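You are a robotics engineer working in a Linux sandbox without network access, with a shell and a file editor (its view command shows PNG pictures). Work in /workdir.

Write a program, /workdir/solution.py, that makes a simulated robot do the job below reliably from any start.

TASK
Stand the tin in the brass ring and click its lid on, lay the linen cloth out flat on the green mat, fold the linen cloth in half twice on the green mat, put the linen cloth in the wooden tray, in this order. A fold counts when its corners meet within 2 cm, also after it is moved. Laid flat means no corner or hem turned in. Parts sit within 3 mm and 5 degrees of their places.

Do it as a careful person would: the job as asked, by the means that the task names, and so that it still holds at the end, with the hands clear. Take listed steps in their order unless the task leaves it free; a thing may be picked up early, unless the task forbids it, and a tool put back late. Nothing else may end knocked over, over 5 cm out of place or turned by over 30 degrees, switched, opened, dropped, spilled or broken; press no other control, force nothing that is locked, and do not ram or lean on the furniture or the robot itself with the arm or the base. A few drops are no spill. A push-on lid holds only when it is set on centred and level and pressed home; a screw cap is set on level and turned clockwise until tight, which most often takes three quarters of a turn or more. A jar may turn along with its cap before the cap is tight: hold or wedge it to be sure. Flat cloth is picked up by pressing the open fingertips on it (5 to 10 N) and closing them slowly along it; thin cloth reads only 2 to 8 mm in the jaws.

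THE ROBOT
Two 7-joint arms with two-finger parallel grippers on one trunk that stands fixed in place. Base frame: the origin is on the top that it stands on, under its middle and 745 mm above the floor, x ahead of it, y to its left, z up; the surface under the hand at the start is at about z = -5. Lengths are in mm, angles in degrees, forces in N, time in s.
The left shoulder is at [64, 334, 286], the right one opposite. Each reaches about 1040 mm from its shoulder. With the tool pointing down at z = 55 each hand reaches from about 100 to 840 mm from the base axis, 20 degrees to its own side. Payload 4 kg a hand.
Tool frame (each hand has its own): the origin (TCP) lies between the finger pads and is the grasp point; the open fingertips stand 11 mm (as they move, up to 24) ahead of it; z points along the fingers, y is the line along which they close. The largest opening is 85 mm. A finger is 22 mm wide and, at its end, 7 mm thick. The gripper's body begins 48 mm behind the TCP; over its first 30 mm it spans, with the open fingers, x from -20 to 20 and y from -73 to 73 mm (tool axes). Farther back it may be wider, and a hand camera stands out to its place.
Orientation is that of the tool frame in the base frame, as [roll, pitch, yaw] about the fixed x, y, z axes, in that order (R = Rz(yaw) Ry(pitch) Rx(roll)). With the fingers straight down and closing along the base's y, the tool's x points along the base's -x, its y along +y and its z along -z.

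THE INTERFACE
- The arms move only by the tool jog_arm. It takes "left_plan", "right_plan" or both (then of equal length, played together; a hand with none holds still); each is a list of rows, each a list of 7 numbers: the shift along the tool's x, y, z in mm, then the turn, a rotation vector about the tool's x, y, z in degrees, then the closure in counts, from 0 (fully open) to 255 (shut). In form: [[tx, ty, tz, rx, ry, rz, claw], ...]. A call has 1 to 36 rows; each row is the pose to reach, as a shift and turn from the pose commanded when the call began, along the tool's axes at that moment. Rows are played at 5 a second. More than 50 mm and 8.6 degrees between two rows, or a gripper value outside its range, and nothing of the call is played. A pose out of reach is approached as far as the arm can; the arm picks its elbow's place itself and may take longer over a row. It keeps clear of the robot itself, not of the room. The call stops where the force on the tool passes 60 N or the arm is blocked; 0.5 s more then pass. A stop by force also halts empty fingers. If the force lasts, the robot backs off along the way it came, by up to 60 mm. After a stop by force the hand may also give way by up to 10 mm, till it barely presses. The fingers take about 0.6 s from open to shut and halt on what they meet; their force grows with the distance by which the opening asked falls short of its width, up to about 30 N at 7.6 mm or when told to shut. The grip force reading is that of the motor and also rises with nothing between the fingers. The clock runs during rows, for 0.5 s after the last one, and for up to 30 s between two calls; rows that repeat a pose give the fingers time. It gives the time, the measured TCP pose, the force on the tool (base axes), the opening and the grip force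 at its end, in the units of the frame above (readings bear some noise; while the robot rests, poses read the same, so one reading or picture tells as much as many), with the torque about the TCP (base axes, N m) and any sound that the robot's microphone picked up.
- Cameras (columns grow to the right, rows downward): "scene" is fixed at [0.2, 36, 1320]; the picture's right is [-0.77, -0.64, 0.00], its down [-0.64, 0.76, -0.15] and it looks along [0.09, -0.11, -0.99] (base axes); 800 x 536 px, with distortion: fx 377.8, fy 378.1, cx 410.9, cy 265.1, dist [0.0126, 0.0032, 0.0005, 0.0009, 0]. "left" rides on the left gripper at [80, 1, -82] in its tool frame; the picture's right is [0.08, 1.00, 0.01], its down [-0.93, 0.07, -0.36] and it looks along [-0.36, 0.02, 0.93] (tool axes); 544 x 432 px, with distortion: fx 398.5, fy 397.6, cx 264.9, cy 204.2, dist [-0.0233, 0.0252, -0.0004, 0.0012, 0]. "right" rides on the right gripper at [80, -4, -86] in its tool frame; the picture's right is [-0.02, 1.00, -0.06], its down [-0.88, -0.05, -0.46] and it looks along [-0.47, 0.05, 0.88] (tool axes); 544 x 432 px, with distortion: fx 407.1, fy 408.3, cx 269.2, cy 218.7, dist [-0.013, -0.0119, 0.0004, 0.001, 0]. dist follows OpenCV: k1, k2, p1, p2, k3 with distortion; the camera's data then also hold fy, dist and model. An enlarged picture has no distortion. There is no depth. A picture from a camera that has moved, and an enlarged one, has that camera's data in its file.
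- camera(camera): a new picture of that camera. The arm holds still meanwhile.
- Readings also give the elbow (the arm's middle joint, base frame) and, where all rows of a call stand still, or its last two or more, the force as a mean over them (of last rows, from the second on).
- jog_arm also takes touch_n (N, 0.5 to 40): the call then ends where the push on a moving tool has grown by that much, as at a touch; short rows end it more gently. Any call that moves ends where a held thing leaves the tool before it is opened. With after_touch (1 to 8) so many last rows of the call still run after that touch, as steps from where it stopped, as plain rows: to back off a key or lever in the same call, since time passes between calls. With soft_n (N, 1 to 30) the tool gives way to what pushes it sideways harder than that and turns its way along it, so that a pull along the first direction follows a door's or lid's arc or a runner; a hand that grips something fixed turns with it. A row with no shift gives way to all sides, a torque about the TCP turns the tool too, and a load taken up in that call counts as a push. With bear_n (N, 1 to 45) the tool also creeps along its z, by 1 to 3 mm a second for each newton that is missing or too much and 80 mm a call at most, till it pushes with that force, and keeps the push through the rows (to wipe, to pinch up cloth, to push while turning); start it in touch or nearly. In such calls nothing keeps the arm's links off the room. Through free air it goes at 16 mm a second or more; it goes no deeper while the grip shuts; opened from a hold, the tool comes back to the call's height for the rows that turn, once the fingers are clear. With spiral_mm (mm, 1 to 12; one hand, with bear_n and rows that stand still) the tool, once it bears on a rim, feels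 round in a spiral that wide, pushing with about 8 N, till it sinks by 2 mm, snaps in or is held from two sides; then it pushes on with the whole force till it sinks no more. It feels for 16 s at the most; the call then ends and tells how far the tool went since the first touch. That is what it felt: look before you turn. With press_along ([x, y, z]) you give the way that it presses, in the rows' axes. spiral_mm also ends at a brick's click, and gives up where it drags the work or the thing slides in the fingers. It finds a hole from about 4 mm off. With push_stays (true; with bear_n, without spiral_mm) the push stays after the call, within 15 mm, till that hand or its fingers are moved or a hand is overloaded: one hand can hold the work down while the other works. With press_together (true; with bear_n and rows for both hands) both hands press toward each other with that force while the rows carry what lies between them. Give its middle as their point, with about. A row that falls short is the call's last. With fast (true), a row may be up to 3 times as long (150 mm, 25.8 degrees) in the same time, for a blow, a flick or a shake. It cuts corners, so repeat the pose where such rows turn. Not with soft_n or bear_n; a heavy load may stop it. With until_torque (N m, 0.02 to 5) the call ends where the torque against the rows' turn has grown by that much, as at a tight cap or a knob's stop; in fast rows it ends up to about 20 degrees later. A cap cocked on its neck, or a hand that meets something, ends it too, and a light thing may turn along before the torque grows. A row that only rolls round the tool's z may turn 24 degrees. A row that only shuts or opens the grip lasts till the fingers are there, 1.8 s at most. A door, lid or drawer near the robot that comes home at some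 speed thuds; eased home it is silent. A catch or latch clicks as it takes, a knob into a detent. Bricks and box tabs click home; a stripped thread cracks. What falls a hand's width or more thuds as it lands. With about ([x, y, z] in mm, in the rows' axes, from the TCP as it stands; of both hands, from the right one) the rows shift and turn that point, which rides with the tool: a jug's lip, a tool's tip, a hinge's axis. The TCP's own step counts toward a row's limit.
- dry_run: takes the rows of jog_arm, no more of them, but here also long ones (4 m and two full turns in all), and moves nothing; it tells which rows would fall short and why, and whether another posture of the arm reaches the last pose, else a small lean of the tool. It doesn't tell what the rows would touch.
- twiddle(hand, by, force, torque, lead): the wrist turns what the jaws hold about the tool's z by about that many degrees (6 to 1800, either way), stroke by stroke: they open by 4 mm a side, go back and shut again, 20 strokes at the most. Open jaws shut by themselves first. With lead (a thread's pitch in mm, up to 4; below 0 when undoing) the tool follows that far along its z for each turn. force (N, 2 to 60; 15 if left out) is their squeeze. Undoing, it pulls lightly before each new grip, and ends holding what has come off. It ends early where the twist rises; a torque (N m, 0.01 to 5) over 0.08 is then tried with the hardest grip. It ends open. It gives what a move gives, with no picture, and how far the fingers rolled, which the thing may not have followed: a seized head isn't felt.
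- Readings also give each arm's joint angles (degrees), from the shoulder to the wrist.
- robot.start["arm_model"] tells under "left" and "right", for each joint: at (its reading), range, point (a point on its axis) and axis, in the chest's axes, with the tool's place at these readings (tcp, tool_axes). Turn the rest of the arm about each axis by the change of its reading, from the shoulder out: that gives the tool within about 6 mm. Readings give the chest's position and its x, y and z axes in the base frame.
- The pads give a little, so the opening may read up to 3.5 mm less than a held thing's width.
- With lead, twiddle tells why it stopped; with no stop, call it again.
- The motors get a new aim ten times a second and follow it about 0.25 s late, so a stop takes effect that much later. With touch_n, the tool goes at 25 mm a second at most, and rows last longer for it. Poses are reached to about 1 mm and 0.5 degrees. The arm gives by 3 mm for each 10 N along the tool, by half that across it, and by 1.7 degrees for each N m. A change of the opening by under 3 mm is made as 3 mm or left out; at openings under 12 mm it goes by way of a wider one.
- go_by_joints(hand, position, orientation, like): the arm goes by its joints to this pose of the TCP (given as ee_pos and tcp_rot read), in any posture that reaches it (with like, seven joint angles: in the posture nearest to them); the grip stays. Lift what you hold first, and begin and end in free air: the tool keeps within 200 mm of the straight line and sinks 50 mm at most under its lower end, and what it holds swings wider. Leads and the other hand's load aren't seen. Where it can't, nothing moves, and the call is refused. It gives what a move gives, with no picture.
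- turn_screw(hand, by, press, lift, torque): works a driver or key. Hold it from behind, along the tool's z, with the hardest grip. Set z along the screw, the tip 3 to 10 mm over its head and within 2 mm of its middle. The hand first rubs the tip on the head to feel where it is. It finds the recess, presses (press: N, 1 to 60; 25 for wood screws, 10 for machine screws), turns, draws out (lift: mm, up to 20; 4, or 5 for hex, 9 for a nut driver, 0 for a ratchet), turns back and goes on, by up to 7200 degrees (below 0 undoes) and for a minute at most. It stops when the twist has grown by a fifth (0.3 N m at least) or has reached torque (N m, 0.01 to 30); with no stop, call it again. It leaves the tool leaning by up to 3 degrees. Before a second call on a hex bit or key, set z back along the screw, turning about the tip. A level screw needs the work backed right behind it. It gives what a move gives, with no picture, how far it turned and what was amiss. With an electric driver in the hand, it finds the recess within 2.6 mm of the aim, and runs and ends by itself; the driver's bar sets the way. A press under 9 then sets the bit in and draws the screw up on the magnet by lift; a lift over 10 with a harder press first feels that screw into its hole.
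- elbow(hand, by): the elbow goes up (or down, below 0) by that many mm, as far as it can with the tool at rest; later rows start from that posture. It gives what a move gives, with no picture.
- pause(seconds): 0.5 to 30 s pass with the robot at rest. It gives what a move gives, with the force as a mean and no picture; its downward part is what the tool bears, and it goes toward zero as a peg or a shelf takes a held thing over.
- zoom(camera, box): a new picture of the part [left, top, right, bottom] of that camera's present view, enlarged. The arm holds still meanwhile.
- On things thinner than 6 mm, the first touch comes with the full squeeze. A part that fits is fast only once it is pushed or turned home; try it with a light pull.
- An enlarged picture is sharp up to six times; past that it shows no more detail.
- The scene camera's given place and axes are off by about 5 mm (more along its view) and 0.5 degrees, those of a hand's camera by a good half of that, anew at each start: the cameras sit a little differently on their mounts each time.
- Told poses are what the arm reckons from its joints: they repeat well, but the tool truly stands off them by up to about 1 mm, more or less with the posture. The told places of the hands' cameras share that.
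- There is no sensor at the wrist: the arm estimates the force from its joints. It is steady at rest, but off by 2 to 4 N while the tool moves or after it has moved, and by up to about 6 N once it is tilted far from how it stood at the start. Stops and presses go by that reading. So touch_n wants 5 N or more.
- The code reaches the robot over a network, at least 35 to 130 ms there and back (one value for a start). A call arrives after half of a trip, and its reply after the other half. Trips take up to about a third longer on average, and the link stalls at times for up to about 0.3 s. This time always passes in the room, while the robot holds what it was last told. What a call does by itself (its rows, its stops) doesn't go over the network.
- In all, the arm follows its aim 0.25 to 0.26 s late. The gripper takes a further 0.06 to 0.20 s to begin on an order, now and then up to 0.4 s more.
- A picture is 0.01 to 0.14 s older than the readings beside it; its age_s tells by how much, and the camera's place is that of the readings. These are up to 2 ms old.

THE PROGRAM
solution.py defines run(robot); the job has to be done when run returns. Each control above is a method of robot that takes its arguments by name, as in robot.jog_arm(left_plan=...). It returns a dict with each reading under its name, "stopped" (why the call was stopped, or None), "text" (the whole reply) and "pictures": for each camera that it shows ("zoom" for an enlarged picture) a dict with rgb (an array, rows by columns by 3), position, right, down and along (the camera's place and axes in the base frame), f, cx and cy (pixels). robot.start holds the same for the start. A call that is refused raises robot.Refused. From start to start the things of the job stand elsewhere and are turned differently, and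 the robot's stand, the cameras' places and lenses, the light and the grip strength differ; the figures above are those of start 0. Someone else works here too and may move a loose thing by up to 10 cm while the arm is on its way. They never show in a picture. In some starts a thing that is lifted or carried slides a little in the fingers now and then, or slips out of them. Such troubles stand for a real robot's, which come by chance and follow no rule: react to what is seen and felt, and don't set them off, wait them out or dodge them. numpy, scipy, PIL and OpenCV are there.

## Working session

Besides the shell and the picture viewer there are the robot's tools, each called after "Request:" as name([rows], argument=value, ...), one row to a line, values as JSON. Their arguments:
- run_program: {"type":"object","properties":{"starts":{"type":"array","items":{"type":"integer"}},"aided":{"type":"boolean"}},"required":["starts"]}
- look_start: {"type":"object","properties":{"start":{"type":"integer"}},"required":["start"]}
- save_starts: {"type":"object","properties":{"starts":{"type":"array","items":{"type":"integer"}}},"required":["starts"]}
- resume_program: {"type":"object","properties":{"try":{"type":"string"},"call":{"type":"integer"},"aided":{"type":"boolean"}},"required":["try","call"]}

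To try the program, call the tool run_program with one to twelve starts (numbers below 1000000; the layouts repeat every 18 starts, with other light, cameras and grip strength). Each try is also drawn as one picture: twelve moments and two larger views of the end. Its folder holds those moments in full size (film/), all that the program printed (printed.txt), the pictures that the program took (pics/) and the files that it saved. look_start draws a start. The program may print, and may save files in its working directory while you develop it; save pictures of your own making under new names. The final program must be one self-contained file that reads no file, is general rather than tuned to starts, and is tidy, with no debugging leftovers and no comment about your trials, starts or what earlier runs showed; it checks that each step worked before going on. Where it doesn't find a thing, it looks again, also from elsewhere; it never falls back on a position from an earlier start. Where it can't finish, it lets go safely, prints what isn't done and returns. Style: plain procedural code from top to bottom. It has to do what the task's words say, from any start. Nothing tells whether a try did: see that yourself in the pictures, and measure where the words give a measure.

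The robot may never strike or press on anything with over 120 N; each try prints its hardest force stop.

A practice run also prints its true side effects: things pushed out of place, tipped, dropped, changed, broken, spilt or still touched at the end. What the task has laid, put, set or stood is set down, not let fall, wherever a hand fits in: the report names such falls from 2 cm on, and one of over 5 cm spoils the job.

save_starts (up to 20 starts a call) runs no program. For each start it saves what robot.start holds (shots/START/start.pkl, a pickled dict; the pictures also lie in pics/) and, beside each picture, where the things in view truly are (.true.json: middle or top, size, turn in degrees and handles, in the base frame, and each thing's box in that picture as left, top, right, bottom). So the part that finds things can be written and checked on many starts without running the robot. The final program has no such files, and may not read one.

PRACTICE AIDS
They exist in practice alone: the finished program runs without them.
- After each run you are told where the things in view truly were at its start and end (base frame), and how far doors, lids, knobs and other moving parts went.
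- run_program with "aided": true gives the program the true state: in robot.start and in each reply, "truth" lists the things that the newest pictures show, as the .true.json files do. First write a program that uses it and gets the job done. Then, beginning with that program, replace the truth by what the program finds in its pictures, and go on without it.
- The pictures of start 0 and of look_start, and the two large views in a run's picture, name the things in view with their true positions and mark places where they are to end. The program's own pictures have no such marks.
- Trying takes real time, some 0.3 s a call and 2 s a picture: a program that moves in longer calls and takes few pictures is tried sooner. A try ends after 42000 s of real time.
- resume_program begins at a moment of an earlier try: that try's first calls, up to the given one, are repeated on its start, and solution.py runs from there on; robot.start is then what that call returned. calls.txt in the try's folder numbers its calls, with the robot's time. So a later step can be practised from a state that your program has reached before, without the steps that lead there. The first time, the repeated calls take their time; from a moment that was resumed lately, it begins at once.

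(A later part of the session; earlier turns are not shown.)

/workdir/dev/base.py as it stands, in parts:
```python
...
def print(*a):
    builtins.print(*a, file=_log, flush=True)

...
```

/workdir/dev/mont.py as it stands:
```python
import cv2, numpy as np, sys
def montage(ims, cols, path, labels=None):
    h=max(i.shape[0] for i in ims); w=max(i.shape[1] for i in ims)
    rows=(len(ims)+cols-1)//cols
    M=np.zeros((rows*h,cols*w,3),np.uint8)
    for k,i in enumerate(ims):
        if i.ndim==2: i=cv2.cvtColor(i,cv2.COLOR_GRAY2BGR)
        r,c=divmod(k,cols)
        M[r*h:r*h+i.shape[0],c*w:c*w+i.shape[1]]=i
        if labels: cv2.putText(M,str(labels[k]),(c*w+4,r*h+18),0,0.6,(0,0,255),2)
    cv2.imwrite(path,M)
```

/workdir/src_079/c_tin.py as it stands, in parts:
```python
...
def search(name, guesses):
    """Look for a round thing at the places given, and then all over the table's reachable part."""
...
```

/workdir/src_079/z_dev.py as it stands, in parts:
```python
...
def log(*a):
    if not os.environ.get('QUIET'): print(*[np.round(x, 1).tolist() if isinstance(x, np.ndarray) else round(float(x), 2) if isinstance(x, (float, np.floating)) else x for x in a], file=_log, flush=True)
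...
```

```bash
cd /workdir && cat dev/lib.py dev/raw2.py dev/b.sh dev/ed.py dev/sum.sh; ls dev; cat dev/x27.py
```

```text
import os,glob,json,sys
os.environ['OFFLINE']='1'
sys.path.insert(0,'/workdir/dev')
from mont import montage
for _f in sorted(glob.glob('/workdir/src/*.py')): exec(compile(open(_f).read(),_f,'exec'))
def things(st):
    return sum([json.load(open(f'/workdir/shots/{st%18}/pics/000_{c}.true.json'))['things'] for c in('scene','left','right')],[])+[dict(name='green mat',top=[240,153,-4],size=[960,680],yaw=102)]
def thing(st,name,key='centre'): return [t for t in things(st) if t['name']==name and key in t][0]
def load(f):
    d=pickle.load(open(f,'rb')); S.update(d['S']); pic=d['pic']
    for k in ('position','right','down','along'): pic[k]=np.asarray(pic[k],float)
    if 'pose' not in pic and d.get('cam')=='right':
        S['reply']=d['last']; S['claw']={'left':0,'right':0}; pic['pose']=pose('right')
    d['start']=int(f.split('start')[1].split('/')[0]); d['label']=f.split('start')[1].replace('/snap',' ')[:-4]
    return d
def snaps(pat,tags=None):
    for f in sorted(glob.glob(f'/workdir/runs/{pat}/snap*.pkl')):
        d=load(f)
        if tags is None or d['tag'] in tags.split(','): yield d
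def bgr(view): return np.uint8(np.clip(np.exp(view['colour'])-8,0,255))[...,::-1].copy()
_fc=find_cloth
def find_cloth(pic,middle=None): return _fc(pic if middle is None else mat_view(pic))
import os; os.environ['QUIET']='1'
from lib import *
# usage: raw2.py '053_start114:33,34 ...' cols W ; raw snaps with true corners
ims=[]; W=int(sys.argv[3])
for part in sys.argv[1].split():
    r,idx=part.split(':')
    for i in idx.split(','):
        d=load(f'/workdir/runs/{r}/snap{int(i):02d}.pkl'); pic=d['pic']; im=pic['rgb'][...,::-1].copy(); T=truth('linen cloth')
        for k,p in enumerate(T['own_corners'] if T else []):
            cv2.circle(im,tuple(np.int32(project(pic,p))),3,[(0,0,255),(0,140,255),(255,0,255),(255,0,0)][k],1)
        im=cv2.resize(im,(W,int(W*im.shape[0]/im.shape[1])),interpolation=cv2.INTER_AREA); cv2.putText(im,d['label'],(2,12),0,.42,(0,0,255),1); ims.append(im)
montage(ims,int(sys.argv[2]),'/workdir/out/m1.png')
#!/bin/sh
# usage: b.sh xN state args
cd /workdir; (cat src/*.py; echo "STATE='/workdir/runs/$2.pkl'; ARGS=($3,)"; cat dev/$1.py dev/guard.py) > solution.py
def sub(f, a, b, n=1):
    f='/workdir/src/'+f+'.py'; s=open(f).read(); assert s.count(a)>=1, (f,a); open(f,'w').write(s.replace(a,b,n))

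def between(f,a,b,new):
    f='/workdir/src/'+f+'.py'; s=open(f).read(); i=s.index(a); j=s.index(b,i) if b else len(s); open(f,'w').write(s[:i]+new+s[j:])
for d in $(ls -d /workdir/runs/$1* | sort -t t -k4 -n); do echo -n "$(basename $d | sed 's/.*start//'): "; awk '/^CLOTH/{if(!f)printf "%d ",$2*100+.5} /^span/{printf "(%d%s) ",$2,$3} /^MISHAP/{f=0;printf "[M:%s %s %s] ",$3,$4,$NF} /^pull back/{printf "PB "} /^smooth/{printf "s"} /^square/{printf "q"} /^pull in/{printf "PI "} /^fetch/{printf "F "} /^shake/{printf "SH "} /^FOLD/{f=1;printf "%s ",$1} /^NOTE/{$1="";printf "{%s } ",$0} /^TRAY/{printf "TRAY "} /out of reach/{printf "OOR "} /refused/{printf "REF "} /^seated/{printf "spiral "} /^moved/{printf "moved "} /left the tool/{printf "SLIP "} /^take /{printf "%s ",$2} /Error|GiveUp:|Mishap:/{printf "<<%s>> ",substr($0,length($0)-30)} /^END r/{printf "t=%d rt=%s",$4,$6}' $d/log.txt | sed 's/\.0//g; s/excess //g; s/, / /g; s/wavy /w/g; s/blunt /b/g; s/gap /G/g; s/{ edge [0-9]* }//; s/{ /{/g; s/ }/}/g'; echo; done
aid.py
b.sh
base.py
cl.py
cl2.py
cl_view.py
corner.py
crop.py
e.py
e1.py
e10.py
e11.py
e12.py
e13.py
e14.py
e15.py
e16.py
e17.py
e18.py
e19.py
e2.py
e20.py
e21.py
e22.py
e23.py
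e24.py
e25.py
e26.py
e3.py
e4.py
e5.py
e6.py
e7.py
e8.py
e9.py
ed.py
fin.sh
final.py
fl.py
flats.pkl
flatv.py
folds.py
geo.py
geo2.py
geo3.py
geo4.py
guard.py
gv.sh
kink.py
lay.py
lays.py
lib.py
lv.sh
m1.py
m2.py
mont.py
multi.py
p1.py
pk.py
pr.py
raw.py
raw2.py
seq.py
sh2.py
sh3.py
short.sh
show.py
snaps.py
stack.py
sum.sh
t1.py
t10.py
t11.py
t12.py
t13.py
t14.py
t15.py
t16.py
t17.py
t18.py
t19.py
t2.py
t20.py
t21.py
t22.py
t23.py
t24.py
t25.py
t26.py
t27.py
t28.py
t29.py
t3.py
t30.py
t31.py
t32.py
t33.py
t34.py
t35.py
t36.py
t4.py
t5.py
t6.py
t7.py
t8.py
t9.py
tab.py
tab2.py
vis.py
x1.py
x10.py
x11.py
x12.py
x13.py
x14.py
x15.py
x16.py
x17.py
x18.py
x19.py
x2.py
x20.py
x21.py
x22.py
x23.py
x24.py
x25.py
x26.py
x27.py
x3.py
x4.py
x5.py
x6.py
x7.py
x8.py
x9.py
zo.py
def variant():
    n = len([d for d in os.listdir('/workdir/runs') if d[:3].isdigit() and int(d[:3]) >= ARGS[0] and os.path.exists('/workdir/runs/%s/film.png' % d)])
    log('VARIANT', ARGS[1 + n]); return ARGS[1 + n]
def run(robot):
    V = variant()
    resume(robot, '/workdir/runs/%s.pkl' % V['s'])
    d = pickle.load(open('/workdir/runs/%s.pkl' % V['s'], 'rb'))
    cloth = find_cloth(mat_view(d['pic'])); log_cloth(cloth)
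    ends = folded_ends(cloth, V['two'], 20)
    if not V['two']: ends = fold_again(*ends, overhangs_of(cloth, *ends, S['side']))
    front, overhangs = slide_to_edge(*ends); survey_tray('lid on the tin'); put_in_tray(front, overhangs)
```

```bash
cd /workdir && cat > dev/pics.py <<'E'
import sys,cv2,glob,numpy as np
sys.path.insert(0,'/workdir/dev')
from mont import montage
ims=[];W=int(sys.argv[3])
for part in sys.argv[1].split():
    r,idx=part.split(':')
    for i in idx.split(','):
        for f in sorted(glob.glob(f'/workdir/runs/{r}/pics/{i}*.png')):
            im=cv2.imread(f); im=cv2.resize(im,(W,int(W*im.shape[0]/im.shape[1])),interpolation=cv2.INTER_AREA); cv2.putText(im,f.split('start')[1].replace('/pics/',' ')[:-4],(2,12),0,.42,(0,0,255),1); ims.append(im)
montage(ims,int(sys.argv[2]),'/workdir/out/m1.png')
E
ls runs/079_start190/pics/*.png | xargs -n1 basename | tr '\n' ' '; sed -n 36,50p runs/079_start190/calls.txt | cut -c1-200; python3 dev/pics.py '079_start190:040,042,044,048,064,069,072,074,079' 3 500
```

```text
000_left.png 000_right.png 000_scene.png 002_scene.png 013_right.png 015_right.png 018_right.png 021_right.png 024_right.png 026_right.png 029_right.png 032_right.png 035_right.png 037_right.png 040_right.png 042_right.png 044_right.png 048_right.png 063_right.png 065_right.png 067_right.png 070_right.png 072_right.png 074_right.png 077_right.png 079_right.png 081_right.png 083_right.png 088_right.png 100_right.png 102_right.png 104_right.png 106_right.png 109_right.png 111_right.png 113_right.png 115_right.png 118_right.png 120_right.png 122_right.png 124_right.png 36 89.9 s jog_arm
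37 90.0 s camera
38 91.3 s jog_arm
39 96.3 s jog_arm
40 98.4 s jog_arm
41 101.7 s jog_arm
42 103.0 s jog_arm
43 110.9 s jog_arm
44 112.5 s jog_arm
45 113.5 s jog_arm
46 120.5 s go_by_joints
47 121.8 s jog_arm
48 122.0 s camera
49 124.5 s go_by_joints
50 124.6 s camera
```

View /workdir/out/m1.png

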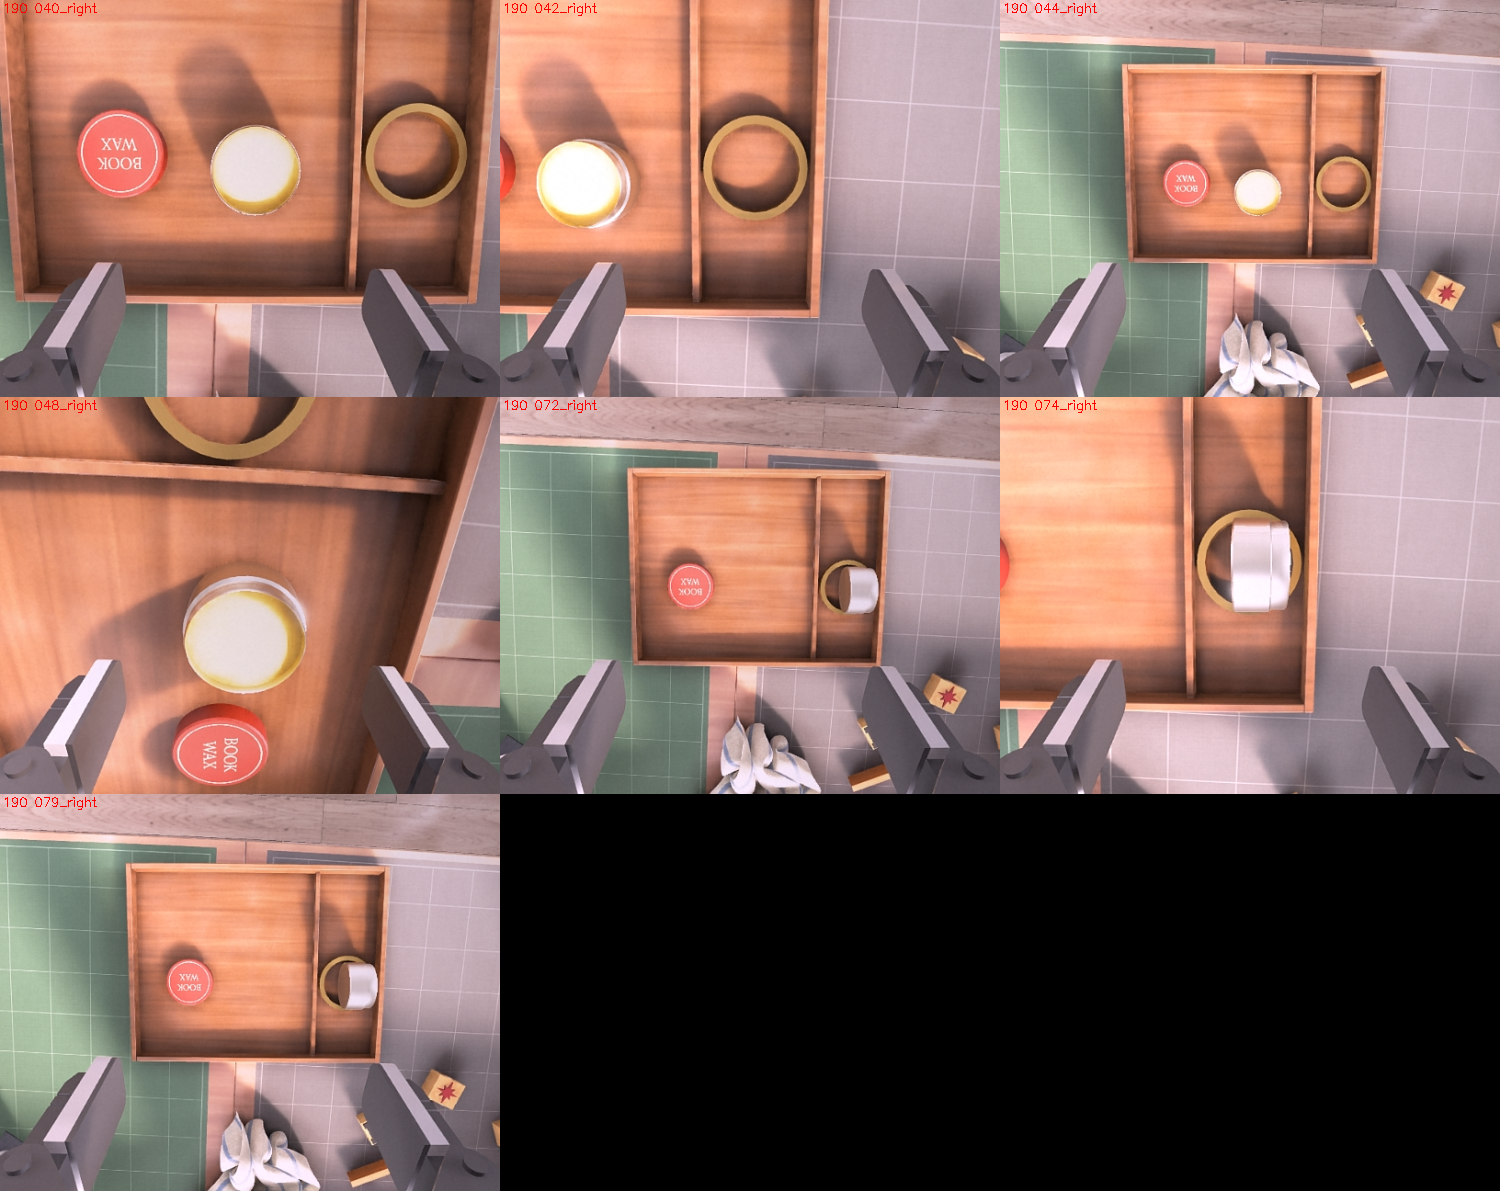

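```bash
cd /workdir && python3 - <<'E'
import glob,re
seen=set(); n=0
for f in sorted(glob.glob('runs/*/log.txt')):
    L=open(f).read().split('\n'); ev=[]
    if not any(l.startswith('take tin') for l in L): continue
    for l in L:
        if l.startswith('WORK'): ev.append('OK'); break
        if l.startswith('take '): ev.append('| '+l.split()[1]+('*' if 'on the' in l else ''))
        m=re.match(r'(gripped|touched|seated) (-?[\d.]+) .* w ([\d.]+)',l)
        if m: ev.append('%s%s/%s'%(m[1][0],m[2],m[3]))
        if 'stopped in row' in l and 'touch' not in l: ev.append('<'+re.search(r'row \d+',l)[0]+' '+l.split('): ')[1][:22]+'>')
        if l.startswith('moved'): ev.append('moved')
    s=' '.join(ev); n+=1
    odd=s.count('|')>2 or '<' in s or ' s' in s or 'OK' not in s
    if odd: print(f.split('/')[1],s)
print(n)
E
```

```text
021_start0 <row 16 the force on the tool > | tin <row 7 the force on the tool > g5.7/53.2 <row 11 the force on the tool > t0.3/53.2 s0.3/53.2 <row 11 the force on the tool > | lid <row 7 the force on the tool > g5.7/54.9 <row 11 the force on the tool > t1.2/54.9 s0.6/54.9 <row 11 the force on the tool >
021_start17 <row 16 the force on the tool > | tin <row 7 the force on the tool > g5.9/51.3 <row 11 the force on the tool > t0.5/51.3 s0.5/51.3 <row 11 the force on the tool > | lid <row 8 the force on the tool > g5.6/52.8 <row 11 the force on the tool > t0.7/52.8 s0.4/52.8 <row 10 the force on the tool >
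021_start6 <row 18 the force on the tool > | tin <row 7 the force on the tool > g5.7/55.3 <row 13 the force on the tool > t-0.2/55.3 s-0.2/55.3 <row 13 the force on the tool > | lid <row 7 the force on the tool > g6.0/56.8 <row 11 the force on the tool > t2.5/56.8 s1.0/56.8 <row 11 the force on the tool >
023_start0 | tin g5.6/53.2 t0.0/53.2 | lid g7.2/54.9 t6.6/54.9 s-2.6/54.9 | lid moved | lid moved | lid moved | lid moved | lid moved
023_start2 | tin g6.4/57.6 t-0.3/57.6 | lid g6.6/58.7 t9.3/58.7 s0.5/58.7 | lid moved | lid moved | lid moved | lid moved | lid moved
023_start4 | tin g6.4/57.3 t0.5/57.3
023_start5 | tin g6.0/49.9 <row 10 the held thing left th>
023_start7 | tin g5.6/53.5 <row 11 the held thing left th>
026_start36 | tin g6.3/53.2 t0.7/53.2 | lid g6.2/54.9 t6.4/54.9 s-0.4/54.9 OK
026_start40 | tin g6.3/57.1 t0.5/57.1 | lid g6.1/58.3 t6.4/58.3 s-0.4/58.3 OK
026_start44 | tin g6.0/53.5 <row 11 the held thing left th> | tin g6.0/53.5 t8.9/53.5 s1.3/53.5 | lid g6.0/55.2 t7.6/55.2 s-1.0/55.2 OK
026_start46 | tin g5.8/55.6 t7.6/55.6 s-0.5/55.6 | lid g6.1/57.2 t-0.2/57.2 OK
045_start50 | tin g6.5/57.5 t0.4/57.5 | lid g6.7/59.2 <row 5 the held thing left th> | lid g6.7/58.8 t-0.1/58.8 OK
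045_start52 | tin g5.7/54.5 t4.7/54.5 s-0.6/54.5 | lid g5.9/56.0 t-0.2/56.0 OK
045_start60 | tin g6.3/55.2 t4.5/55.2 s-0.8/55.2 | lid g6.3/56.4 t-0.4/56.4 OK
045_start63 | tin g6.4/54.1 t10.0/54.1 s3.2/54.1 | lid g6.6/55.1 t0.5/55.1 OK
049_start73 | tin g6.4/57.1 <row 11 the held thing left th> | tin g6.0/57.1 t1.1/57.1 | lid g6.3/58.8 t-0.1/58.3 OK
049_start74 | tin g6.1/57.6 <row 5 the held thing left th> | tin g6.1/57.6 t-0.2/57.6 | lid g6.1/58.9 <row 10 the held thing left th> | lid g6.1/58.9 t-0.1/58.9 OK
049_start76 | tin g6.5/57.2 t0.7/57.2 | lid g6.1/58.5 t7.3/58.5 s-0.9/58.5 OK
049_start77 | tin g6.0/50.0 <row 10 the held thing left th>
049_start80 | tin g5.9/53.7 <row 5 the held thing left th> | tin g6.0/53.7 <row 8 the held thing left th> | tin g6.0/53.0 t0.3/53.0 | lid g5.9/55.1 t0.1/55.1 OK
049_start89 | tin g6.0/51.1 t9.0/51.1 s-0.1/50.8 | lid g5.7/52.8 t-0.3/52.8 OK
052_start91 | tin g6.2/57.1 t0.5/57.1 | lid g6.5/58.8 t7.9/58.8 s-0.7/58.8 OK
052_start92 | tin g6.3/57.5 t-0.1/57.5 | lid g6.1/58.8 <row 11 the held thing left th> | lid g6.4/58.8 t-0.2/58.8 OK
052_start93 | tin g5.8/53.8 t9.1/53.8 s0.3/53.8 | lid g5.5/55.8 t-0.6/55.0 OK
052_start96 | tin g6.1/55.4 t0.7/55.4 | lid g6.1/56.9 <row 13 the held thing left th> | lid g6.3/56.6 t8.2/55.8 s2.8/55.8 OK
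053_start114 | tin g5.7/55.2 t8.6/55.2 s-0.9/55.2 | lid g8.3/56.9 t-1.2/56.9 OK
053_start116 | tin g5.7/53.4 t5.5/53.4 s0.8/53.4 | lid g5.5/55.4 t6.1/55.4 s-0.7/55.4 OK
053_start118 | tin g5.7/55.6 t8.8/55.6 s-0.1/55.6 | lid g5.7/57.2 t-0.9/57.2 OK
053_start122 | tin g6.0/57.8 t9.6/57.8 s-0.2/57.8 | lid g6.0/59.3 t5.3/59.3 s-1.0/59.3 OK
053_start124 | tin g6.4/54.3 t9.2/54.3 s-0.1/54.3 | lid g6.1/56.1 t0.1/56.1 OK
055_start140 | tin g6.2/57.5 <row 5 the held thing left th> | tin g6.2/57.5 t20.0/44.7 | tin g6.0/57.5 t0.9/57.5 | lid g6.2/59.2 t-0.7/59.2 OK
055_start141 | tin g6.0/54.3 t6.7/54.3 s-0.1/54.3 | lid g6.3/55.9 t-0.3/55.9 OK
055_start142 | tin g6.3/54.3 <row 8 the held thing left th> | tin g6.4/54.0 t-0.0/54.0 | lid g6.2/55.9 t-0.3/55.9 OK
063_start148 | tin g5.8/57.3 <row 10 the held thing left th> | tin moved | tin moved | tin moved | tin moved | tin moved | tin moved | tin moved
063_start160 | tin g5.9/54.4 t0.1/54.4 | lid g8.6/55.9 t4.3/55.9 s-1.8/55.9 OK
078_start145 | tin g6.4/57.1 t10.2/57.1 s0.5/57.1 | lid g6.4/58.7 t-0.2/58.7 OK
078_start148 | tin g6.0/57.3 t-0.3/57.3 | lid g6.2/58.5 <row 8 the held thing left th> | lid g6.2/58.5 t-0.5/58.5 OK
078_start162 | tin g6.1/53.2 t8.8/53.2 s0.4/53.2 | lid g5.9/54.7 t-0.3/54.7 OK
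078_start172 | tin g5.9/55.4 t9.1/55.4 s0.3/55.4 | lid g6.1/57.2 t-0.1/57.2 OK
079_start180 | tin g5.7/53.3 t8.3/53.3 s-0.8/53.3 | lid g5.5/54.7 <row 8 the held thing left th> | lid g5.5/54.7 t5.1/54.7 s-0.9/54.7 OK
079_start182 | tin g6.4/57.7 t5.5/57.7 s-0.2/57.7 | lid g6.2/58.9 <row 6 the held thing left th> | lid g6.3/58.9 t0.4/58.9 OK
079_start183 | tin g6.3/53.9 t8.6/53.6 s0.7/53.6 | lid g6.2/55.7 <row 12 the held thing left th> | lid g6.3/54.8 t0.5/54.5 OK
079_start187 | tin g5.9/53.6 t6.5/53.6 s-0.7/53.6 | lid g5.7/54.8 t-0.4/54.8 OK
079_start188 | tin g6.0/53.6 t0.3/53.6 | lid g5.9/55.2 t7.9/55.2 s-0.8/55.2 OK
079_start190 | tin g5.9/54.1 t29.4/45.1 s30.5/39.7 | tin g6.0/53.1 t1.5/53.1
120
```

```bash
cd /workdir; for r in 023_start5 023_start7 026_start44 049_start73 049_start74 049_start77 049_start80 055_start140 055_start142 063_start148; do echo "== $r"; grep -E "^take tin|^gripped|^touched|left the tool|TRUE wax|GiveUp" runs/$r/log.txt | cut -c1-170 | uniq | head -14; done
```

```text
== 023_start5
    TRUE wax tin {'centre': [588.0, -484.0, 12.0], 'size': [50.0, 50.0, 28.0], 'yaw': 131.0, 'tilt': 0, 'foot_top_z': [-2.0, 26.0]}
take tin 63.6 131.0 131.0 0
gripped 6.0 r t 92.9 rt 71 call 40 [587.7, -485.2, 34.1, 131.0, -0.1, 0.2, 148.2] F [0.5, -1.6, 0.6] w 49.9 39.5 J [-16, 50, 1, 83, -1, 47, -32]
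   ! 95.4 {'stopped': 'stopped in row 10 (right hand): the held thing left the tool; the commanded pose is now the measured one'}
    raise GiveUp('the %s was not found' % name)
<run_path>.GiveUp: the ring was not found
== 023_start7
    TRUE wax tin {'centre': [560.0, -363.0, 19.0], 'size': [54.0, 54.0, 30.0], 'yaw': 135.0, 'tilt': 0, 'foot_top_z': [4.0, 34.0]}
take tin 67.8 135.0 135.0 0
gripped 5.6 r t 154.2 rt 117 call 64 [557.7, -359.9, 39.1, 135.4, 0.1, 0.1, 135.6] F [0.0, -0.6, -1.9] w 53.5 26.5 J [-3, 44, 2, 95, -2, 40, -39]
   ! 156.8 {'stopped': 'stopped in row 11 (right hand): the held thing left the tool; the commanded pose is now the measured one'}
    raise GiveUp('the %s was not found' % name)
<run_path>.GiveUp: the ring was not found
== 026_start44
    TRUE wax tin {'centre': [521.0, -484.0, 16.0], 'size': [54.0, 54.0, 30.0], 'yaw': 127.0, 'tilt': 0, 'foot_top_z': [1.0, 31.0]}
take tin 67.6 127.0 127.0 0
gripped 6.0 r t 88.7 rt 81 call 40 [521.2, -484.2, 36.7, 127.0, 0.0, 0.0, 136.2] F [-1.8, -0.9, 0.0] w 53.5 38.2 J [-18, 43, 1, 98, -1, 39, -33]
   ! 91.4 {'stopped': 'stopped in row 11 (right hand): the held thing left the tool; the commanded pose is now the measured one'}
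    TRUE wax tin {'centre': [591.0, -560.0, 16.0], 'size': [54.0, 54.0, 30.0], 'yaw': 126.0, 'tilt': 0, 'foot_top_z': [1.0, 31.0]}
take tin 67.6 127.0 127.0 0
gripped 6.0 r t 116.5 rt 106 call 55 [591.9, -563.0, 36.8, 126.6, 0.3, 0.1, 136.2] F [0.2, -1.5, -0.3] w 53.5 39.5 J [-24, 52, 1, 76, -1, 51, -29]
touched 8.9 r t 120.2 rt 110 call 57 [591.0, -559.9, 45.5, 127.3, -0.2, -0.0, 136.2] F [-1.2, -0.1, 1.0] w 53.5 39.3 J [-23, 52, 1, 76, -1, 53, -29]
    TRUE wax tin {'centre': [590.0, -553.0, 16.0], 'size': [54.0, 54.0, 30.0], 'yaw': 127.0, 'tilt': 0, 'foot_top_z': [1.0, 31.0]}
gripped 6.0 r t 157.5 rt 145 call 73 [473.8, -405.5, 21.9, 127.0, -0.1, 0.2, 123.5] F [-0.3, 0.2, 0.4] w 55.2 39.9 J [-10, 40, 1, 111, -2, 29, -41]
touched 7.6 r t 163.2 rt 152 call 75 [592.6, -555.7, 51.8, 127.0, 0.2, 0.0, 123.5] F [-0.1, -1.2, 1.4] w 55.2 39.8 J [-22, 51, 2, 76, -2, 53, -28]
    TRUE wax tin {'centre': [590.0, -553.0, 16.0], 'size': [54.0, 54.0, 30.0], 'yaw': 135.0, 'tilt': 0, 'foot_top_z': [1.0, 31.0]}
== 049_start73
    TRUE wax tin {'centre': [569.0, -322.0, 15.0], 'size': [57.0, 57.0, 32.0], 'yaw': 134.0, 'tilt': 0, 'foot_top_z': [-1.0, 31.0]}
take tin 71.4 133.0 133.0 0
gripped 6.4 r t 89.3 rt 71 call 40 [569.4, -322.1, 33.5, 133.3, -0.4, 0.2, 124.8] F [-0.1, 0.8, -1.1] w 57.1 30.7 J [1, 46, 1, 92, -2, 42, -46]
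   ! 91.8 {'stopped': 'stopped in row 11 (right hand): the held thing left the tool; the commanded pose is now the measured one'}
    TRUE wax tin {'centre': [651.0, -392.0, 15.0], 'size': [57.0, 57.0, 32.0], 'yaw': 136.0, 'tilt': 0, 'foot_top_z': [-1.0, 31.0]}
take tin 71.4 133.0 133.0 0
gripped 6.0 r t 116.9 rt 93 call 55 [651.7, -392.1, 34.1, 132.9, 0.1, 0.1, 124.8] F [-1.2, 0.4, 1.7] w 57.1 29.9 J [-6, 54, 1, 72, -1, 53, -40]
touched 1.1 r t 121.5 rt 98 call 57 [652.5, -392.8, 34.1, 132.9, 0.1, 0.1, 124.8] F [-0.7, 0.5, 0.9] w 57.1 30.1 J [-6, 54, 1, 72, -2, 54, -40]
    TRUE wax tin {'centre': [652.0, -393.0, 15.0], 'size': [57.0, 57.0, 32.0], 'yaw': 136.0, 'tilt': 0, 'foot_top_z': [-1.0, 31.0]}
gripped 6.3 r t 151.0 rt 123 call 72 [514.8, -249.5, 18.7, 133.0, 0.1, -0.1, 112.1] F [-0.3, -1.3, 1.0] w 58.8 31.1 J [11, 43, 1, 103, -2, 33, -55]
touched -0.1 r t 157.4 rt 132 call 74 [652.8, -392.6, 42.1, 133.0, -0.2, 0.4, 112.1] F [-0.9, -0.2, 2.0] w 58.3 30.0 J [-6, 54, 2, 71, -2, 55, -40]
    TRUE wax tin {'centre': [652.0, -392.0, 15.0], 'size': [57.0, 57.0, 32.0], 'yaw': 136.0, 'tilt': 0, 'foot_top_z': [-1.0, 31.0]}
    raise GiveUp('the cloth could not be folded and put away neatly')
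<run_path>.GiveUp: the cloth could not be folded and put away neatly
== 049_start74
    TRUE wax tin {'centre': [607.0, -351.0, 16.0], 'size': [57.0, 57.0, 32.0], 'yaw': 125.0, 'tilt': 0, 'foot_top_z': [0.0, 32.0]}
take tin 71.0 125.5 125.5 0
gripped 6.1 r t 91.2 rt 72 call 40 [605.9, -353.0, 33.6, 125.4, 0.2, 0.0, 126.0] F [-1.1, 2.2, 1.4] w 57.6 27.4 J [-2, 49, 2, 85, -2, 46, -51]
   ! 92.7 {'stopped': 'stopped in row 5 (right hand): the held thing left the tool; the commanded pose is now the measured one'}
    TRUE wax tin {'centre': [605.0, -352.0, 16.0], 'size': [57.0, 57.0, 32.0], 'yaw': 125.0, 'tilt': 0, 'foot_top_z': [0.0, 32.0]}
take tin 71.0 125.0 125.0 0
gripped 6.1 r t 126.2 rt 103 call 58 [604.4, -353.2, 33.4, 124.7, 0.0, 0.1, 126.0] F [1.0, 1.3, 1.1] w 57.6 27.0 J [-2, 49, 2, 85, -2, 46, -51]
touched -0.2 r t 131.9 rt 109 call 60 [677.4, -434.3, 33.1, 125.2, 0.1, -0.0, 126.0] F [0.1, 1.2, 1.7] w 57.6 27.5 J [-9, 58, 2, 63, -2, 58, -44]
    TRUE wax tin {'centre': [678.0, -433.0, 16.0], 'size': [57.0, 57.0, 32.0], 'yaw': 126.0, 'tilt': 0, 'foot_top_z': [0.0, 32.0]}
gripped 6.1 r t 163.9 rt 136 call 75 [562.2, -274.2, 19.3, 125.3, 0.0, 0.1, 113.5] F [1.3, 1.3, -0.2] w 58.9 27.9 J [7, 47, 1, 94, -1, 39, -60]
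   ! 166.5 {'stopped': 'stopped in row 10 (right hand): the held thing left the tool; the commanded pose is now the measured one'}
    TRUE wax tin {'centre': [678.0, -433.0, 16.0], 'size': [57.0, 57.0, 32.0], 'yaw': 126.0, 'tilt': 0, 'foot_top_z': [0.0, 32.0]}
gripped 6.1 r t 197.6 rt 166 call 91 [607.6, -337.8, 19.2, 125.3, 0.1, -0.2, 113.5] F [0.1, -0.2, 0.6] w 58.9 27.9 J [0, 51, 1, 85, -1, 44, -53]
touched -0.1 r t 203.1 rt 173 call 93 [677.3, -434.5, 42.2, 124.8, 0.0, 0.1, 113.5] F [1.9, 1.3, 2.2] w 58.9 27.9 J [-9, 58, 1, 63, -2, 60, -45]
== 049_start77
    TRUE wax tin {'centre': [588.0, -484.0, 12.0], 'size': [50.0, 50.0, 28.0], 'yaw': 131.0, 'tilt': 0, 'foot_top_z': [-2.0, 26.0]}
take tin 64.2 131.0 131.0 0
gripped 6.0 r t 91.6 rt 72 call 40 [587.7, -485.4, 34.1, 130.6, 0.1, -0.4, 146.4] F [0.5, 0.0, 0.3] w 50.0 31.1 J [-15, 50, 2, 84, -1, 46, -32]
   ! 94.4 {'stopped': 'stopped in row 10 (right hand): the held thing left the tool; the commanded pose is now the measured one'}
    raise GiveUp('the %s could not be made out' % name)
<run_path>.GiveUp: the tin could not be made out
== 049_start80
    TRUE wax tin {'centre': [521.0, -484.0, 16.0], 'size': [54.0, 54.0, 30.0], 'yaw': 127.0, 'tilt': 0, 'foot_top_z': [1.0, 31.0]}
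take tin 67.2 127.5 127.5 0
gripped 5.9 r t 91.8 rt 71 call 40 [520.5, -485.1, 36.9, 127.8, -0.1, 0.1, 137.4] F [-0.2, -0.2, 4.0] w 53.7 42.3 J [-18, 43, 2, 98, -2, 39, -32]
   ! 93.2 {'stopped': 'stopped in row 5 (right hand): the held thing left the tool; the commanded pose is now the measured one'}
    TRUE wax tin {'centre': [518.0, -488.0, 16.0], 'size': [54.0, 54.0, 30.0], 'yaw': 127.0, 'tilt': 0, 'foot_top_z': [1.0, 31.0]}
take tin 67.2 127.0 127.0 0
gripped 6.0 r t 124.9 rt 98 call 58 [517.8, -488.0, 36.6, 127.2, 0.1, -0.1, 137.4] F [2.5, -1.2, 1.4] w 53.7 42.3 J [-19, 43, 1, 98, -1, 38, -33]
   ! 127.1 {'stopped': 'stopped in row 8 (right hand): the held thing left the tool; the commanded pose is now the measured one'}
    TRUE wax tin {'centre': [557.0, -500.0, 16.0], 'size': [54.0, 54.0, 30.0], 'yaw': 118.0, 'tilt': 0, 'foot_top_z': [1.0, 31.0]}
take tin 67.2 127.0 127.0 0
gripped 6.0 r t 159.8 rt 128 call 78 [555.9, -500.0, 36.7, 127.0, 0.2, -0.5, 137.4] F [0.1, -2.0, 1.7] w 53.0 41.6 J [-18, 47, 2, 90, -2, 43, -33]
touched 0.3 r t 164.8 rt 133 call 80 [590.7, -560.2, 36.8, 126.9, -0.1, 0.1, 137.4] F [-0.3, -1.6, 2.7] w 53.0 41.9 J [-22, 52, 2, 76, -2, 52, -28]
    TRUE wax tin {'centre': [591.0, -561.0, 16.0], 'size': [54.0, 54.0, 30.0], 'yaw': 118.0, 'tilt': 0, 'foot_top_z': [1.0, 31.0]}
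gripped 5.9 r t 195.8 rt 160 call 95 [477.5, -410.1, 22.0, 126.8, 0.2, -0.3, 124.2] F [-0.7, -1.1, 2.2] w 55.1 43.8 J [-10, 40, 2, 111, -2, 28, -41]
== 055_start140
    TRUE wax tin {'centre': [608.0, -502.0, 17.0], 'size': [58.0, 58.0, 32.0], 'yaw': 128.0, 'tilt': 0, 'foot_top_z': [1.0, 33.0]}
take tin 72.0 128.5 128.5 0
gripped 6.2 r t 86.5 rt 68 call 40 [608.4, -501.2, 35.1, 128.7, -0.2, -0.0, 123.0] F [0.4, 1.9, -1.7] w 57.5 24.5 J [-17, 52, 1, 77, -1, 51, -33]
   ! 87.8 {'stopped': 'stopped in row 5 (right hand): the held thing left the tool; the commanded pose is now the measured one'}
    TRUE wax tin {'centre': [609.0, -503.0, 17.0], 'size': [58.0, 58.0, 32.0], 'yaw': 127.0, 'tilt': 0, 'foot_top_z': [1.0, 33.0]}
take tin 72.0 128.5 128.5 0
gripped 6.2 r t 117.9 rt 95 call 58 [608.9, -503.2, 34.7, 128.5, 0.0, 0.1, 123.0] F [0.7, -0.1, -2.1] w 57.5 25.3 J [-17, 52, 2, 77, -2, 51, -32]
touched 20.0 r t 121.9 rt 99 call 60 [684.7, -578.7, 54.6, 128.5, 0.0, -0.4, 123.0] F [0.9, 0.3, -1.4] w 44.7 0.1 J [-21, 64, 3, 47, -2, 70, -29]
    TRUE wax tin {'centre': [684.0, -579.0, 17.0], 'size': [58.0, 58.0, 32.0], 'yaw': 124.0, 'tilt': 0, 'foot_top_z': [1.0, 33.0]}
take tin 72.0 128.5 128.5 0
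gripped 6.0 r t 147.6 rt 123 call 74 [684.3, -578.0, 35.5, 128.6, 0.1, 0.1, 123.0] F [-0.8, 1.6, -2.7] w 57.5 25.4 J [-21, 65, 1, 48, -1, 68, -29]
touched 0.9 r t 152.2 rt 128 call 76 [684.2, -579.2, 35.5, 128.6, 0.1, 0.1, 123.0] F [-0.7, 0.9, 0.1] w 57.5 25.0 J [-21, 65, 1, 48, -2, 68, -29]
    TRUE wax tin {'centre': [684.0, -580.0, 17.0], 'size': [58.0, 58.0, 32.0], 'yaw': 123.0, 'tilt': 0, 'foot_top_z': [1.0, 33.0]}
gripped 6.2 r t 180.9 rt 154 call 91 [560.2, -424.2, 19.9, 128.9, 0.1, 0.1, 108.5] F [0.6, -0.4, -1.6] w 59.2 22.8 J [-10, 47, 1, 93, -2, 40, -39]
== 055_start142
    TRUE wax tin {'centre': [636.0, -577.0, 12.0], 'size': [55.0, 55.0, 30.0], 'yaw': 125.0, 'tilt': 0, 'foot_top_z': [-3.0, 27.0]}
take tin 68.0 124.5 124.5 -6
gripped 6.3 r t 91.5 rt 71 call 40 [633.8, -575.9, 32.8, 124.3, 3.4, -4.8, 135.0] F [1.5, -0.6, 0.1] w 54.3 26.2 J [-21, 55, 2, 72, 2, 48, -35]
   ! 93.6 {'stopped': 'stopped in row 8 (right hand): the held thing left the tool; the commanded pose is now the measured one'}
    TRUE wax tin {'centre': [667.0, -608.0, 18.0], 'size': [55.0, 55.0, 30.0], 'yaw': 133.0, 'tilt': 13, 'foot_top_z': [-4.0, 39.0]}
take tin 68.0 125.0 125.0 -6
gripped 6.4 r t 127.0 rt 102 call 60 [665.0, -605.9, 32.4, 124.9, 3.4, -4.7, 135.0] F [1.0, -1.7, 0.2] w 54.0 25.6 J [-23, 60, 2, 60, 2, 55, -33]
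touched -0.0 r t 132.4 rt 108 call 62 [701.9, -655.1, 32.6, 125.0, 3.5, -5.0, 135.0] F [2.4, -0.2, -0.1] w 54.0 26.0 J [-25, 69, 2, 40, 1, 66, -30]
    TRUE wax tin {'centre': [703.0, -658.0, 18.0], 'size': [55.0, 55.0, 30.0], 'yaw': 133.0, 'tilt': 13, 'foot_top_z': [-4.0, 40.0]}
gripped 6.2 r t 163.4 rt 136 call 77 [593.4, -499.6, 18.0, 125.0, 3.4, -4.9, 122.8] F [-0.2, -0.8, -0.5] w 55.9 26.9 J [-14, 50, 2, 88, 3, 38, -42]
touched -0.3 r t 169.9 rt 144 call 79 [702.1, -655.8, 40.1, 125.1, 3.4, -4.8, 122.8] F [0.6, -1.0, 0.8] w 55.9 27.0 J [-25, 68, 2, 38, 1, 68, -29]
    TRUE wax tin {'centre': [703.0, -658.0, 12.0], 'size': [55.0, 55.0, 30.0], 'yaw': 133.0, 'tilt': 0, 'foot_top_z': [-3.0, 27.0]}
   ! 1114.8 {'stopped': 'stopped in row 1 (left hand): the held thing left the tool; the commanded pose is now the measured one'}
== 063_start148
    TRUE wax tin {'centre': [623.0, -469.0, 16.0], 'size': [57.0, 57.0, 32.0], 'yaw': 128.0, 'tilt': 0, 'foot_top_z': [0.0, 32.0]}
take tin 71.2 128.5 128.5 0
gripped 5.8 r t 89.3 rt 82 call 40 [621.1, -469.3, 34.0, 128.2, 0.1, -0.0, 125.4] F [-0.6, -1.3, -1.0] w 57.3 36.2 J [-14, 52, 1, 77, -1, 51, -37]
   ! 91.6 {'stopped': 'stopped in row 10 (right hand): the held thing left the tool; the commanded pose is now the measured one'}
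    TRUE wax tin {'centre': [677.0, -522.0, 26.0], 'size': [57.0, 57.0, 32.0], 'yaw': 131.0, 'tilt': 3, 'foot_top_z': [9.0, 44.0]}
take tin 71.2 128.5 128.5 0
    TRUE wax tin {'centre': [677.0, -522.0, 26.0], 'size': [57.0, 57.0, 32.0], 'yaw': 131.0, 'tilt': 3, 'foot_top_z': [9.0, 44.0]}
take tin 71.2 128.5 128.5 0
    TRUE wax tin {'centre': [677.0, -522.0, 26.0], 'size': [57.0, 57.0, 32.0], 'yaw': 131.0, 'tilt': 3, 'foot_top_z': [9.0, 44.0]}
take tin 71.2 128.5 128.5 0
    TRUE wax tin {'centre': [677.0, -522.0, 26.0], 'size': [57.0, 57.0, 32.0], 'yaw': 131.0, 'tilt': 3, 'foot_top_z': [9.0, 44.0]}
take tin 71.2 128.5 128.5 0
    TRUE wax tin {'centre': [677.0, -522.0, 26.0], 'size': [57.0, 57.0, 32.0], 'yaw': 131.0, 'tilt': 3, 'foot_top_z': [9.0, 44.0]}
take tin 71.2 128.5 128.5 0
```

```bash
cd /workdir && ls runs/049_start77/pics/*.png | xargs -n1 basename | tr '\n' ' '; echo; ls runs/063_start148/pics/*.png | xargs -n1 basename | tr '\n' ' '; python3 dev/raw2.py '049_start77:14,15,16,17 063_start148:14,15,16,17 079_start190:25,26,27,28' 4 400
```

```text
000_left.png 000_right.png 000_scene.png 002_scene.png 013_right.png 015_right.png 018_right.png 021_right.png 024_right.png 026_right.png 029_right.png 031_right.png 034_right.png 036_right.png 039_right.png 041_right.png 043_right.png 047_right.png 059_right.png 061_right.png 064_right.png 066_right.png 068_right.png 071_right.png 073_right.png 075_right.png 
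000_left.png 000_right.png 000_scene.png 002_scene.png 013_right.png 015_right.png 018_right.png 021_right.png 023_right.png 026_right.png 029_right.png 031_right.png 034_right.png 036_right.png 039_right.png 041_right.png 043_right.png 047_right.png 059_right.png 061_right.png 063_right.png 067_right.png 071_right.png 073_right.png 077_right.png 081_right.png 083_right.png 087_right.png 091_right.png 093_right.png 097_right.png 100_right.png 103_right.png 106_right.png 110_right.png 112_right.png 115_right.png 119_right.png 121_right.png 125_right.png 128_right.png 
```

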